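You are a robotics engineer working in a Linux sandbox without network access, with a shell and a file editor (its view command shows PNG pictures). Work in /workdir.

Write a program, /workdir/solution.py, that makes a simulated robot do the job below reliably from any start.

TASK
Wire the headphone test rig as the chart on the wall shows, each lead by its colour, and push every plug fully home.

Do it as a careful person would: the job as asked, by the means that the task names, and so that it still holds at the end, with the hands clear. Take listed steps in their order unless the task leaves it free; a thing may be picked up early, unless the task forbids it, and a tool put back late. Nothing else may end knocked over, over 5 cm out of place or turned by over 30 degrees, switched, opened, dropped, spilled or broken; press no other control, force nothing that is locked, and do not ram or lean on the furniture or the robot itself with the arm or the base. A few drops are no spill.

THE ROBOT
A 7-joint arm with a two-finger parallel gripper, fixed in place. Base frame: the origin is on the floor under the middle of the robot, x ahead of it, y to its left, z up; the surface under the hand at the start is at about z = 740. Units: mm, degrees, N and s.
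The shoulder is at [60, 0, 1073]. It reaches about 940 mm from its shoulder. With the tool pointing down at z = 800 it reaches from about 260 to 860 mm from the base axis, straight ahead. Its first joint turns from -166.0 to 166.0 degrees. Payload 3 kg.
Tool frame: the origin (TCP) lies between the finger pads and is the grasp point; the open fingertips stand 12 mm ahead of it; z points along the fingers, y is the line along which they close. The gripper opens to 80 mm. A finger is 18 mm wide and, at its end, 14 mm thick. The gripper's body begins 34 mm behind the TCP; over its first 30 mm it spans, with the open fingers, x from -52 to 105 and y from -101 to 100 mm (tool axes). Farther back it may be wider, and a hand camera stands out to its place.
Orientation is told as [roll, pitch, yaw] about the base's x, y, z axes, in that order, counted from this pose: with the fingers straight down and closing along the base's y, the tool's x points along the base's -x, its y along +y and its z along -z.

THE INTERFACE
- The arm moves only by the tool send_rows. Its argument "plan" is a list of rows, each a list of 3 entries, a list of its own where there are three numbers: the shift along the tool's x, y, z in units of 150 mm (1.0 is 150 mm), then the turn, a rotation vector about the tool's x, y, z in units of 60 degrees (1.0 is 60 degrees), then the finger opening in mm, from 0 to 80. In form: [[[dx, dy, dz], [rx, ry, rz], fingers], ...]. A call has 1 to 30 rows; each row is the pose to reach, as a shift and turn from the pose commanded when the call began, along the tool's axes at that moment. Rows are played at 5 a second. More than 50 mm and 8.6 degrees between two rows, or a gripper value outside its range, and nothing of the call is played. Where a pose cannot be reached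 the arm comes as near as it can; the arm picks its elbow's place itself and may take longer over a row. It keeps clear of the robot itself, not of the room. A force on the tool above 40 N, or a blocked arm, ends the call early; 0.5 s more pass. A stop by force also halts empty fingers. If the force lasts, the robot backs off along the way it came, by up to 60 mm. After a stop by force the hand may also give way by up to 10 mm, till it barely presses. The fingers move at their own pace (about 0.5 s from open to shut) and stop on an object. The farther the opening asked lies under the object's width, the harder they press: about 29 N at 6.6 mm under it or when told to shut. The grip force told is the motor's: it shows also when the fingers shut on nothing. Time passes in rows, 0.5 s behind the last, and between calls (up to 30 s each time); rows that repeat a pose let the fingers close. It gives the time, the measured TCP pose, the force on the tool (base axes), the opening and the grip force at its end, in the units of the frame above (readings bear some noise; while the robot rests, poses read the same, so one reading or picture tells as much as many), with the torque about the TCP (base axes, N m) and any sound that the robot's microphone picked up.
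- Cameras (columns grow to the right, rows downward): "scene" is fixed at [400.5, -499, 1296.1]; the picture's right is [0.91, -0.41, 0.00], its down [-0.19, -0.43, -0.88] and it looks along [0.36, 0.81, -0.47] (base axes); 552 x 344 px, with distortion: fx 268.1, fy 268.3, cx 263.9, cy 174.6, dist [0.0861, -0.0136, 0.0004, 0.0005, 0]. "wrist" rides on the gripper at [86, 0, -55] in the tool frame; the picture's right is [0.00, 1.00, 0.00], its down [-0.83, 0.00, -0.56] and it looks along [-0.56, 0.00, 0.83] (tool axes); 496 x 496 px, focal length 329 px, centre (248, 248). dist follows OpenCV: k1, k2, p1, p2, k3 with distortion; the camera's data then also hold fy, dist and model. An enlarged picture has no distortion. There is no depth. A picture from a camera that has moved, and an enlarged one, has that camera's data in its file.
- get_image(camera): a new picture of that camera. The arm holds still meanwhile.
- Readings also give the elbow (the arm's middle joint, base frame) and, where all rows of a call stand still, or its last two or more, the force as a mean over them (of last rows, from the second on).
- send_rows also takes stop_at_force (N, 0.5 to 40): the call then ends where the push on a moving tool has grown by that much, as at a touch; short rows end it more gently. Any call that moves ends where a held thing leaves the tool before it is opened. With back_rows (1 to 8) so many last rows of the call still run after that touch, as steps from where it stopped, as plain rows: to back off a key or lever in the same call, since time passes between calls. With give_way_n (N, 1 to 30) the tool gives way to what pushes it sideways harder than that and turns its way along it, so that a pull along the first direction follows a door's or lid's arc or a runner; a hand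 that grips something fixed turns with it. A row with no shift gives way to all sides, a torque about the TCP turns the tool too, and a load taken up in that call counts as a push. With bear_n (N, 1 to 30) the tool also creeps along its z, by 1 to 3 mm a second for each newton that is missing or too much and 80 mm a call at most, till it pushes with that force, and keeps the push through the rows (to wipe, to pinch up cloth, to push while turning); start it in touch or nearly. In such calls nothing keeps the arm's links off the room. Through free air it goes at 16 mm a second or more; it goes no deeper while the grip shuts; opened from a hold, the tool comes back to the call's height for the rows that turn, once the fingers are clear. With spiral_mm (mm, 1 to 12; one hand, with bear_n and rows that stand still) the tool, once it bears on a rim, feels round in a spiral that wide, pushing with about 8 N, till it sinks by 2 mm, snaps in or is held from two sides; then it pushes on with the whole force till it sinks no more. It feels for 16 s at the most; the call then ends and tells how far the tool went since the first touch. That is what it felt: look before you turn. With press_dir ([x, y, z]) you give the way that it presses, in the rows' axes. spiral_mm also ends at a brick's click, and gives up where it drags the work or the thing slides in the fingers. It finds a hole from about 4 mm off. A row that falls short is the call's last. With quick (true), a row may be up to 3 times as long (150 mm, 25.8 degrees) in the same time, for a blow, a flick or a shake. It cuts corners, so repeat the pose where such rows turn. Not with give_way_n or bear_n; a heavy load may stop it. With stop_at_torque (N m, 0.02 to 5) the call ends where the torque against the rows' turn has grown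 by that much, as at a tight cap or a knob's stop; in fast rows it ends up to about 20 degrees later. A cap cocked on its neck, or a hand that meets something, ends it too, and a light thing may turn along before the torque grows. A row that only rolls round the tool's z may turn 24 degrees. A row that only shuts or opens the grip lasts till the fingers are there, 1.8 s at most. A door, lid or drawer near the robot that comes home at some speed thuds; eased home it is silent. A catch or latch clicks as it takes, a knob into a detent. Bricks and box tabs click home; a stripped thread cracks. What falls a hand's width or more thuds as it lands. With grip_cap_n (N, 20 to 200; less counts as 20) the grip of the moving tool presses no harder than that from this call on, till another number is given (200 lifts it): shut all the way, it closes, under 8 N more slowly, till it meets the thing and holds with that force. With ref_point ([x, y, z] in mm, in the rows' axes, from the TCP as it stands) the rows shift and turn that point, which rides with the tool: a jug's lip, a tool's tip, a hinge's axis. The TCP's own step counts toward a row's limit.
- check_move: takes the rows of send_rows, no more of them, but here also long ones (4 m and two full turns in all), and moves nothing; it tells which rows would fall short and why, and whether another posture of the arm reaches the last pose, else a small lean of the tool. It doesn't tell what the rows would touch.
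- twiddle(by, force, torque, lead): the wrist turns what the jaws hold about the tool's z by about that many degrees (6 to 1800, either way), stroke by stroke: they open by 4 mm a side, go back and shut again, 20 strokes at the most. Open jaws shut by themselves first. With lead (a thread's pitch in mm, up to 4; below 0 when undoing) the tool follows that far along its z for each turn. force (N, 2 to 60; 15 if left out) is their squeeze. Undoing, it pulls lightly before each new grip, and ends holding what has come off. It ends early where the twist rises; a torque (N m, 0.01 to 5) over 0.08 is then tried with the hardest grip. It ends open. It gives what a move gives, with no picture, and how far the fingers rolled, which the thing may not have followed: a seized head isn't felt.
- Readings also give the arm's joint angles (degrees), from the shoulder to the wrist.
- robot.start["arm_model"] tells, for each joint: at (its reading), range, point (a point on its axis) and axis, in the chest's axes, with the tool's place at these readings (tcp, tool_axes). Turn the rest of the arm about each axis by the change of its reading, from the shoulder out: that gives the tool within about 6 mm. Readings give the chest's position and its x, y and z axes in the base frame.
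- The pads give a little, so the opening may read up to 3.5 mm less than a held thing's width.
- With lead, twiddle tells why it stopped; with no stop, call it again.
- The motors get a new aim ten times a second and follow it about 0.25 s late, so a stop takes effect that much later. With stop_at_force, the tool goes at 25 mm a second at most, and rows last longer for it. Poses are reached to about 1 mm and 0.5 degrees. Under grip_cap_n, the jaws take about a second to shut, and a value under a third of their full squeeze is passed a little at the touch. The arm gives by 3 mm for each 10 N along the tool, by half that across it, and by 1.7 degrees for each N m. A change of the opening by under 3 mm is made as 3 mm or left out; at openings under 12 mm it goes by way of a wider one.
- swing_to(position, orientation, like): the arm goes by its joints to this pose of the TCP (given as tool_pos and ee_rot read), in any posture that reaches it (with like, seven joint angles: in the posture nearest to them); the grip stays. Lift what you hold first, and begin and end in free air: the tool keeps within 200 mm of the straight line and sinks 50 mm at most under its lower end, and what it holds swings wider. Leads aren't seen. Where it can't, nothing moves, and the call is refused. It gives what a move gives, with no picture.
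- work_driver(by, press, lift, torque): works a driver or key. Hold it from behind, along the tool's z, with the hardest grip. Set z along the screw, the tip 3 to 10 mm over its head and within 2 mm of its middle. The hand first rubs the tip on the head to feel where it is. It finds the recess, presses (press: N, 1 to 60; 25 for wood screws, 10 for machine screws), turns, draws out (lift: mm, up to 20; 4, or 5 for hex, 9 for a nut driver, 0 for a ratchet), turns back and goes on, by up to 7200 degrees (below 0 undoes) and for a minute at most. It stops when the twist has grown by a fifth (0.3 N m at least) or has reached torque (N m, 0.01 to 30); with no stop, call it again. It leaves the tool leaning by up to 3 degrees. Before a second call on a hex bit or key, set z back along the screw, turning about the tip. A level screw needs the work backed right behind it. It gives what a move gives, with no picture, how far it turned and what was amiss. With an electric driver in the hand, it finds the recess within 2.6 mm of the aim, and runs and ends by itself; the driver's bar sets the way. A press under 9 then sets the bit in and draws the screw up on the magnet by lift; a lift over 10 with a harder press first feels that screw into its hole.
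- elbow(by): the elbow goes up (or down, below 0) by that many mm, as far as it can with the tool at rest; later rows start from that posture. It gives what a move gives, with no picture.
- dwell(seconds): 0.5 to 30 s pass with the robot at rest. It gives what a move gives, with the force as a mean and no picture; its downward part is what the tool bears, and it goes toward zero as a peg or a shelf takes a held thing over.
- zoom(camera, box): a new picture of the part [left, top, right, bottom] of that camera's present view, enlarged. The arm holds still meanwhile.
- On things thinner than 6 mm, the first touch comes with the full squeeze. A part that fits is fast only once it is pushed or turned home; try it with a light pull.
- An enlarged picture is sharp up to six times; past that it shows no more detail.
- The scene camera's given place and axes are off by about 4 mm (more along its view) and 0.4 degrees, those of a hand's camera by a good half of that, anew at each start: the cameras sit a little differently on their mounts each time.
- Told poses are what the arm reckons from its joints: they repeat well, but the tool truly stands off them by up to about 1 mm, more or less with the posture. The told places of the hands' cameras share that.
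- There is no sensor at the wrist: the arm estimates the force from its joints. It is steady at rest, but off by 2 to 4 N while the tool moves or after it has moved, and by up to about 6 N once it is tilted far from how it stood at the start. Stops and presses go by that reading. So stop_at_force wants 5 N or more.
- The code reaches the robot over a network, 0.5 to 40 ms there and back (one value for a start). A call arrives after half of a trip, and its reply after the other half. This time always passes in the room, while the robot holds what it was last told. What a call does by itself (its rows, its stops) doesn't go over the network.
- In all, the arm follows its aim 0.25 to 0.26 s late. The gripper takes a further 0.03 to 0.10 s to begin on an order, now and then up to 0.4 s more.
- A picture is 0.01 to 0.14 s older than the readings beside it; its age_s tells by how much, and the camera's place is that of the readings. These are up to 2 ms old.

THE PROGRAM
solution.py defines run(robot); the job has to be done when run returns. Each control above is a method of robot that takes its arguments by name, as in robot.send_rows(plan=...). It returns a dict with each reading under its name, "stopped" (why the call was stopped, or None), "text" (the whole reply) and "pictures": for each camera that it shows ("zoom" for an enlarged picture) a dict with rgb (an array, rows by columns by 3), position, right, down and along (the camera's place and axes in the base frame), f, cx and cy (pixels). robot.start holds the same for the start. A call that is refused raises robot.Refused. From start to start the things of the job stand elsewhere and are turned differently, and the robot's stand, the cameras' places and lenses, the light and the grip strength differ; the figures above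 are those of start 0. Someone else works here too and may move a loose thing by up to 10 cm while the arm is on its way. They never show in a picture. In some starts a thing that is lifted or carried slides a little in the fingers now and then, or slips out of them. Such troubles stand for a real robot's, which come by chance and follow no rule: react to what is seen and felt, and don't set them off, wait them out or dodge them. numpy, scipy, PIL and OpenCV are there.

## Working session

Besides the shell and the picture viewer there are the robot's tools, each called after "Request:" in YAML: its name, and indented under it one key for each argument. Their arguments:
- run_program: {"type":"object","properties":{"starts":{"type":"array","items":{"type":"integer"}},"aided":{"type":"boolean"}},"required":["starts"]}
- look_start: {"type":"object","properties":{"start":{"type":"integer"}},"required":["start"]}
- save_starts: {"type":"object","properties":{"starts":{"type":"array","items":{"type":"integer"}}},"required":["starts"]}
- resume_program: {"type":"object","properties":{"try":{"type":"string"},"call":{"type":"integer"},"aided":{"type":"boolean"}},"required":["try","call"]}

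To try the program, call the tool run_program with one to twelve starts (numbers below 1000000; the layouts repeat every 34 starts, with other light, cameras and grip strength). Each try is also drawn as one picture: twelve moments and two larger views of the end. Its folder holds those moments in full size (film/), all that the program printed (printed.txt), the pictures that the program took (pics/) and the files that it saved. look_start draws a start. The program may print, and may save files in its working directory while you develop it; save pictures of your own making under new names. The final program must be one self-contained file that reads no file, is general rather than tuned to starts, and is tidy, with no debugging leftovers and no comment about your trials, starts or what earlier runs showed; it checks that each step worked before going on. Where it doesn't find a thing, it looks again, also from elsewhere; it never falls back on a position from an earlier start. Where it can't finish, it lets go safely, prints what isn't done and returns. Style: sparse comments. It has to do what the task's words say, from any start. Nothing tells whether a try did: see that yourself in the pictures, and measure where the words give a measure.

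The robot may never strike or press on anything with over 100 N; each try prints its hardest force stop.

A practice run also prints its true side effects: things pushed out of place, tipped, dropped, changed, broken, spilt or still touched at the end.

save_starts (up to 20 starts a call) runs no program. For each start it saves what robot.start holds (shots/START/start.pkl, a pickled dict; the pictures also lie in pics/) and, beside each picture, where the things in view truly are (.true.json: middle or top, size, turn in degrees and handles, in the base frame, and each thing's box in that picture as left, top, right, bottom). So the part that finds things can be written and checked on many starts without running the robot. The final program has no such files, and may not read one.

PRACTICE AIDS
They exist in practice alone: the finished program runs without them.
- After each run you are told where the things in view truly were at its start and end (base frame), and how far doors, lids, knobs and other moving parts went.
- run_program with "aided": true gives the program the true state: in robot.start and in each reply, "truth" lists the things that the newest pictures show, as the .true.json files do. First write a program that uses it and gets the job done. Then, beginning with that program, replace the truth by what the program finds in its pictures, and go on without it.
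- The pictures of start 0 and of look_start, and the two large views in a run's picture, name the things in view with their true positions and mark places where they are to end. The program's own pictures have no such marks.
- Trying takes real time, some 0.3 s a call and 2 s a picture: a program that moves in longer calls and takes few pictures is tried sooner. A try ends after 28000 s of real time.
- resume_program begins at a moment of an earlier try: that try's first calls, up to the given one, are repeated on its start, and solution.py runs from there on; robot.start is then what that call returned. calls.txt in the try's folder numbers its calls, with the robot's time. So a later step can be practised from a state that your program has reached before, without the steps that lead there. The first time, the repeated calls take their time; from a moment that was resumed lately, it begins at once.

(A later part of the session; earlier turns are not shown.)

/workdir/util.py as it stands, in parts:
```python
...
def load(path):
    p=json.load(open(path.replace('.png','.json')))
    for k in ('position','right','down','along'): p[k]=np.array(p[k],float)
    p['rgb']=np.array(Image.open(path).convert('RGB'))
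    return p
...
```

View /workdir/view/end_a.png

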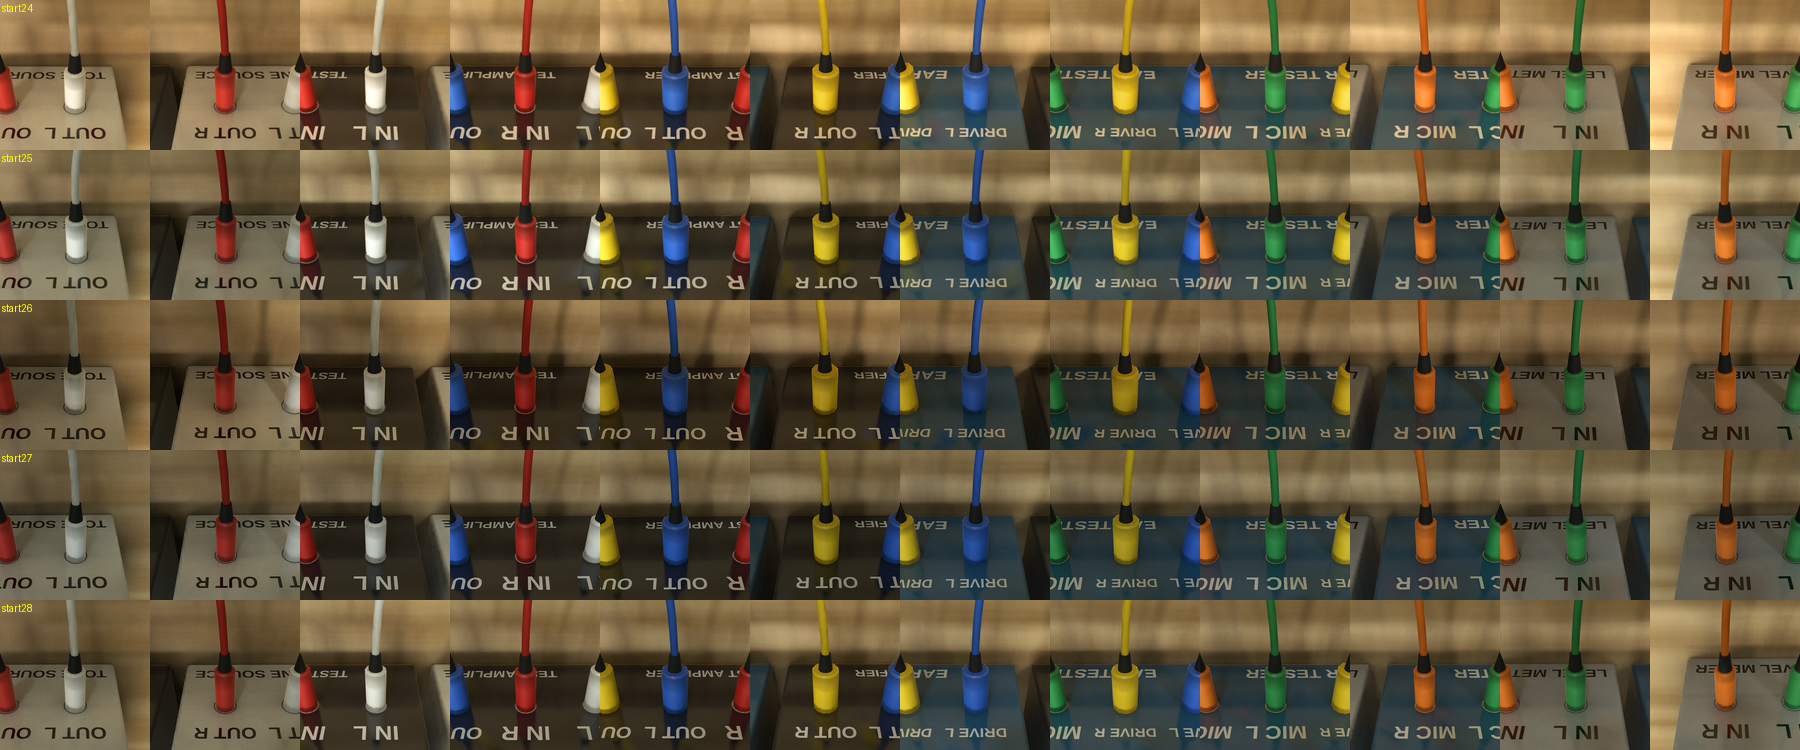

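View /workdir/view/end_b.png

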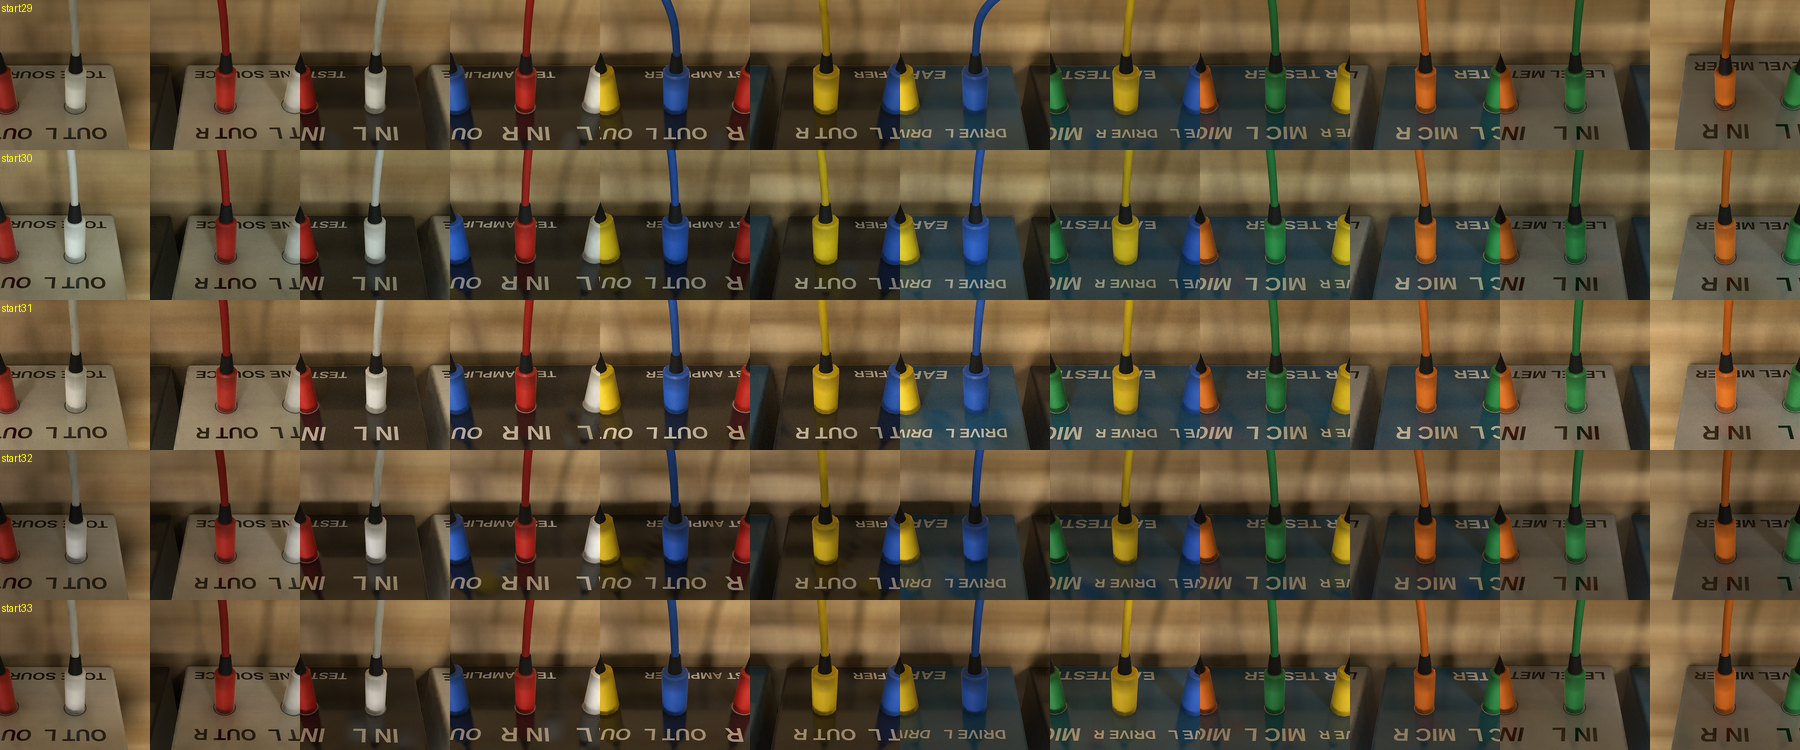

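View /workdir/runs/034_start29/film.png

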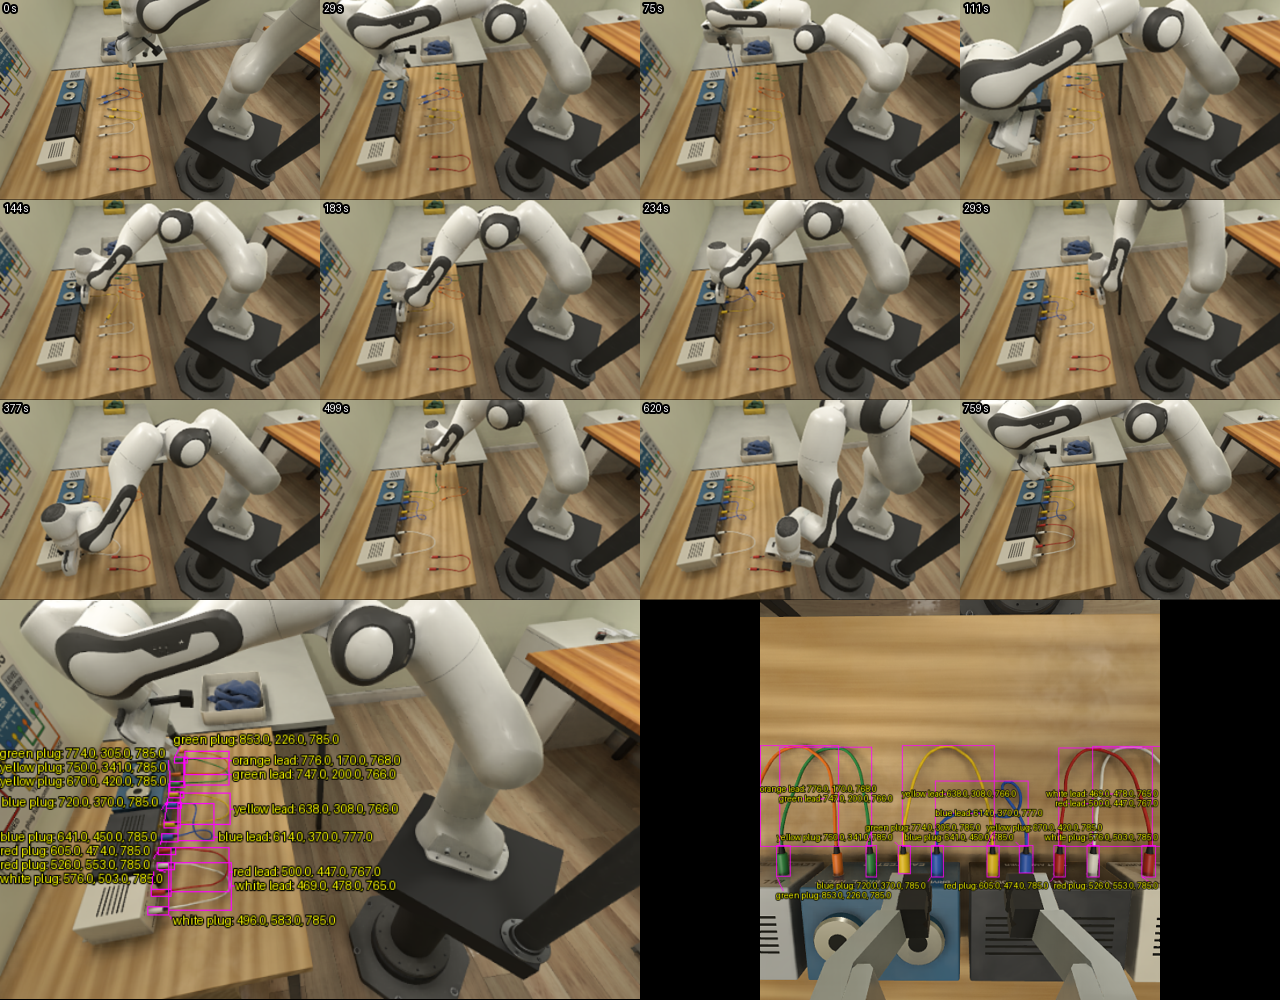

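```bash
cd /workdir && cat runs/03[34]_*/calls.txt | sed -E 's/^[0-9]+ [0-9.]+ s //' | sort | uniq -c | sort -rn | head -20; ls runs/034_start24/pics | grep png | head -24 | tr '\n' ' '; sed -n 55,67p src/i_job.py; md5sum solution.py runs/034_start24/solution.py
```

```text
   6551 send_rows
   1341 zoom
   1033 get_image
     24 swing_to
000_scene.png 000_wrist.png 003_wrist.png 006_wrist.png 007_wrist.png 009_wrist.png 011_wrist.png 014_wrist.png 016_wrist.png 019_wrist.png 021_wrist.png 024_wrist.png 036_wrist.png 039_wrist.png 041_wrist.png 044_zoom.png 046_zoom.png 055_zoom.png 065_zoom.png 068_wrist.png 071_zoom.png 073_zoom.png 082_zoom.png 091_zoom.png     def study_chart(self):
        arm = self.arm
        for y, distance, slant in (-20, 520, 62), (-20, 600, 70), (130, 520, 66), (-170, 520, 66), (0, 440, 75):
            arm.go(arm.viewpoint([WALL_X, y, BOX_TOP + 170], distance, slant, off_axis=42), rest=2)
            if wiring := read_chart(arm.look(), self.wood):
                break
        else:
            raise Setback('the chart cannot be read')
        trace(wiring)
        self.wiring = wiring
        self.kinds = {colour: Plug(colour, sockets[0] in WIDE_SOCKETS) for colour, sockets in wiring.items()}
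        self.last_seen = {colour: 1.3 * SOCKET_Y[sockets].mean() for colour, sockets in wiring.items()}

cc3dc19502f708b8f1fc247e03b8fa49  solution.py
cc3dc19502f708b8f1fc247e03b8fa49  runs/034_start24/solution.py
```

```bash
cd /workdir && cat > chartm.py <<'E'
import glob,json
from PIL import Image, ImageDraw
ds=sorted(glob.glob('runs/034_*'))
W,H=496,300
M=Image.new('RGB',(4*W,3*H))
for k,d in enumerate(ds):
    best=None
    for f in sorted(glob.glob(d+'/pics/*_wrist.json'))[:14]:
        j=json.load(open(f)); a=j.get('along') or j.get('looks_along')
        if a is None: print(j); raise SystemExit
        if best is None or a[2]>best[0]: best=(a[2],f)
    im=Image.open(best[1].replace('.json','.png')).convert('RGB').rotate(180)
    M.paste(im.crop((0,150,496,450)),((k%4)*W,(k//4)*H)); ImageDraw.Draw(M).text(((k%4)*W+3,(k//4)*H+3),d[-7:],fill=(255,0,0))
    print(d,best)
M.save('view/charts.png')
E
python3 chartm.py
```

```text
runs/034_start24 (-0.5865, 'runs/034_start24/pics/014_wrist.json')
runs/034_start25 (-0.5845, 'runs/034_start25/pics/014_wrist.json')
runs/034_start26 (-0.5884, 'runs/034_start26/pics/014_wrist.json')
runs/034_start27 (-0.5854, 'runs/034_start27/pics/014_wrist.json')
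runs/034_start28 (-0.586, 'runs/034_start28/pics/014_wrist.json')
runs/034_start29 (-0.5855, 'runs/034_start29/pics/014_wrist.json')
runs/034_start30 (-0.5809, 'runs/034_start30/pics/014_wrist.json')
runs/034_start31 (-0.585, 'runs/034_start31/pics/014_wrist.json')
runs/034_start32 (-0.5843, 'runs/034_start32/pics/014_wrist.json')
runs/034_start33 (-0.5863, 'runs/034_start33/pics/014_wrist.json')
```

View /workdir/view/charts.png

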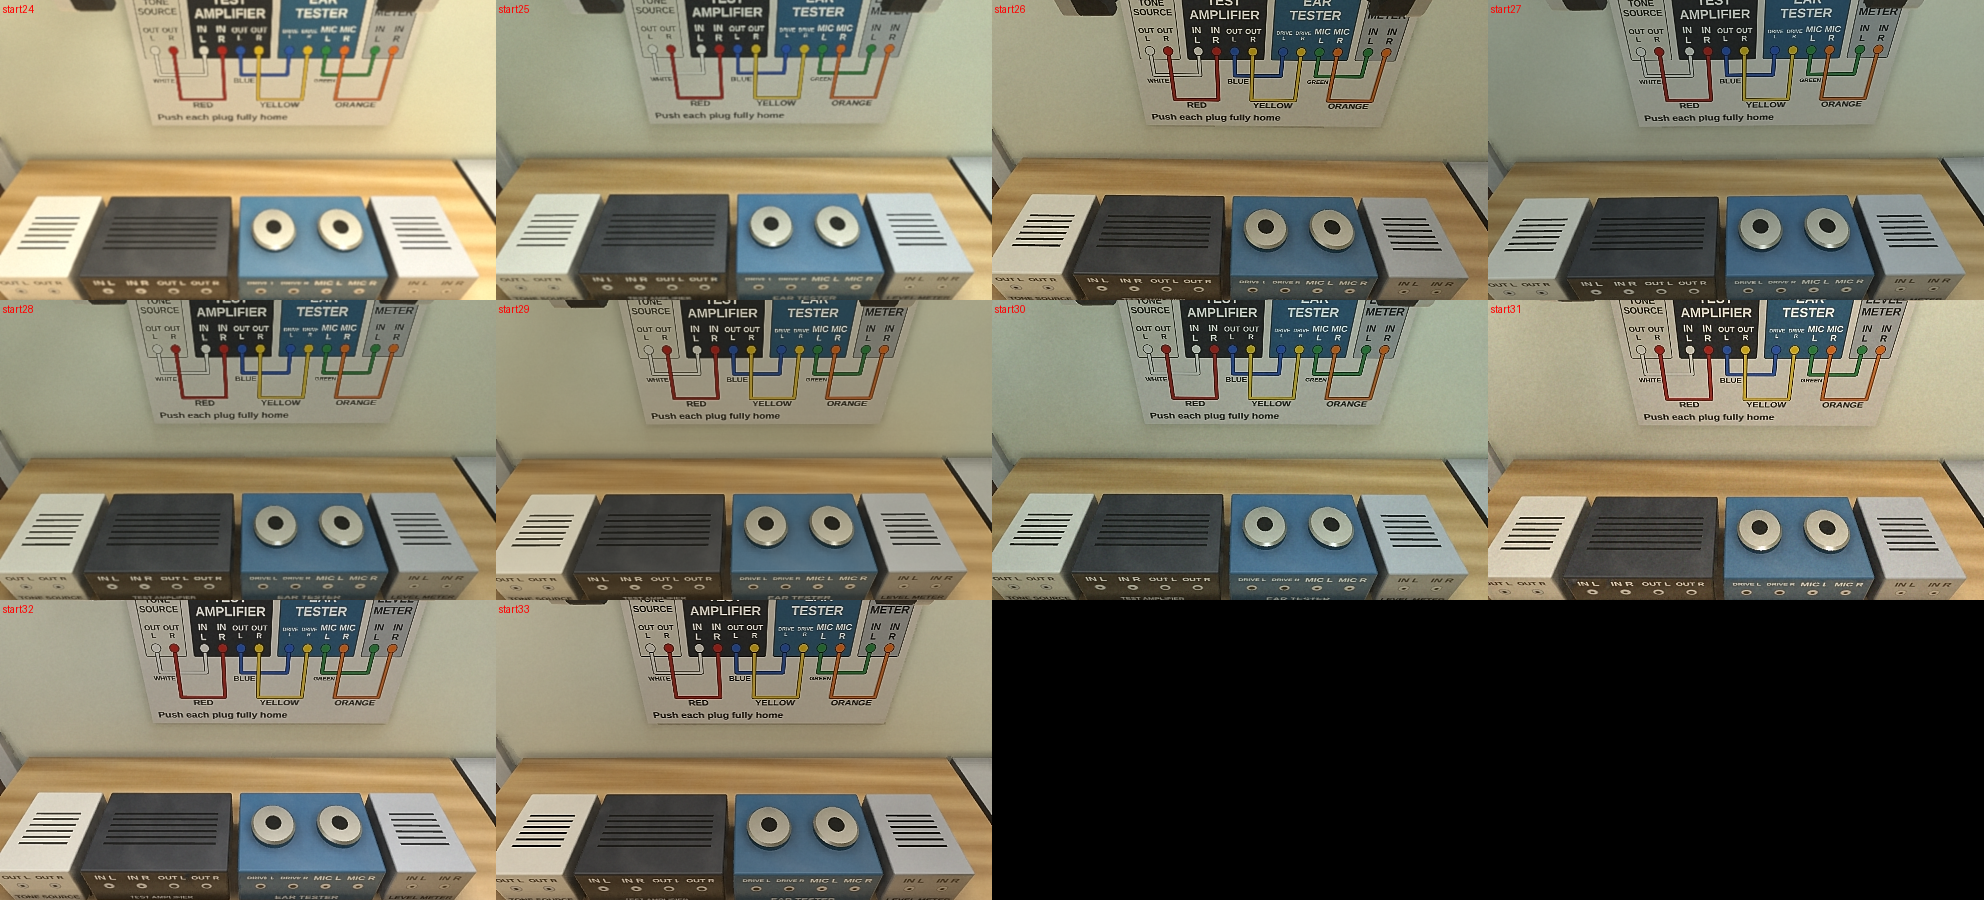

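```bash
cd /workdir && python3 -m py_compile solution.py && grep -nE "truth|trace|open\(|imwrite|pickle|\.load|\.save|sleep|TODO|debug" solution.py; grep -nE "^(import|from) |print\(" solution.py; grep -n "#" solution.py | cut -c1-150; md5sum solution.py final_v1.py; tail -22 solution.py
```

```text
558:def trace_cable(sights, plug, length=CABLE_LENGTH // 2):
578:    path = trace_cable(sights, plug, CABLE_LENGTH)
1273:        self.leads[colour] = Lead(plugs, [trace_cable(self.sights, plug) for plug in plugs], *hidden)
2:import collections
3:import contextlib
4:import copy
5:import functools
6:import itertools
8:import cv2
9:import numpy as np
10:from scipy import ndimage
11:from scipy.optimize import least_squares
12:from scipy.spatial import cKDTree
13:from scipy.spatial.transform import Rotation
397:    def footprint(self):
654:        return ramp(loop_distance(plug.footprint(), self.loops), 10, -4)
660:        near_loop = ramp(loop_distance(plug.footprint(), self.loops), 35, 10)
1631:            print(f'Not done: the {colour} lead is not fully plugged in ({self.reasons.get(colour, "it lies badly")}).')
1639:        print(f'Not done: the wiring was broken off ({trouble}).')
18:# The rig. Its frame: x into the front panels, y to the left, origin on the floor under their middle.
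335:# Chroma of each lead, counted from that of the bench's wood.
371:FRONT_EDGE, REAR_EDGE = slice(20, 29), slice(29, None)  # among the points of an outline
430:                like *= ramp(share, 0.38, 0.5) * ramp(self.chroma @ np.float32([1, 0.9]), -0.05, 0.05)  # not teal
716:DEEPEST = 11.3  # how far toward the fingertips a plug may sit
944:CRAMPED = 255  # the arm twists itself where its wrist comes nearer to the shoulder
945:GIVE = 0.25  # mm per N of a level push
1057:        # The robot's own aim isn't told; with no load it is where the tool stands, give or take some friction.
1130:FLUSH = 2.4  # a plug that measures no farther from its panel is home
1521:        # The grip is checked beside the socket, whose ring would blur the plug's outline.
cc3dc19502f708b8f1fc247e03b8fa49  solution.py
cc3dc19502f708b8f1fc247e03b8fa49  final_v1.py
            sockets = sorted(self.seated)
            for socket in sockets:
                self.guarded(self.review, socket)
            if len(self.seated) == len(sockets):
                break

    def finish(self):
        arm = self.arm
        self.let_go()
        if self.wiring:
            arm.play(arm.path([arm.aim.shifted(UP * 60), arm.viewpoint([-140, 0, BENCH_Z], 360, 0)], 30))
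        for colour in self.unfinished():
            print(f'Not done: the {colour} lead is not fully plugged in ({self.reasons.get(colour, "it lies badly")}).')


def run(robot):
    job = Job(robot)
    try:
        job.work()
    except job.troubles as trouble:
        print(f'Not done: the wiring was broken off ({trouble}).')
    job.finish()
```

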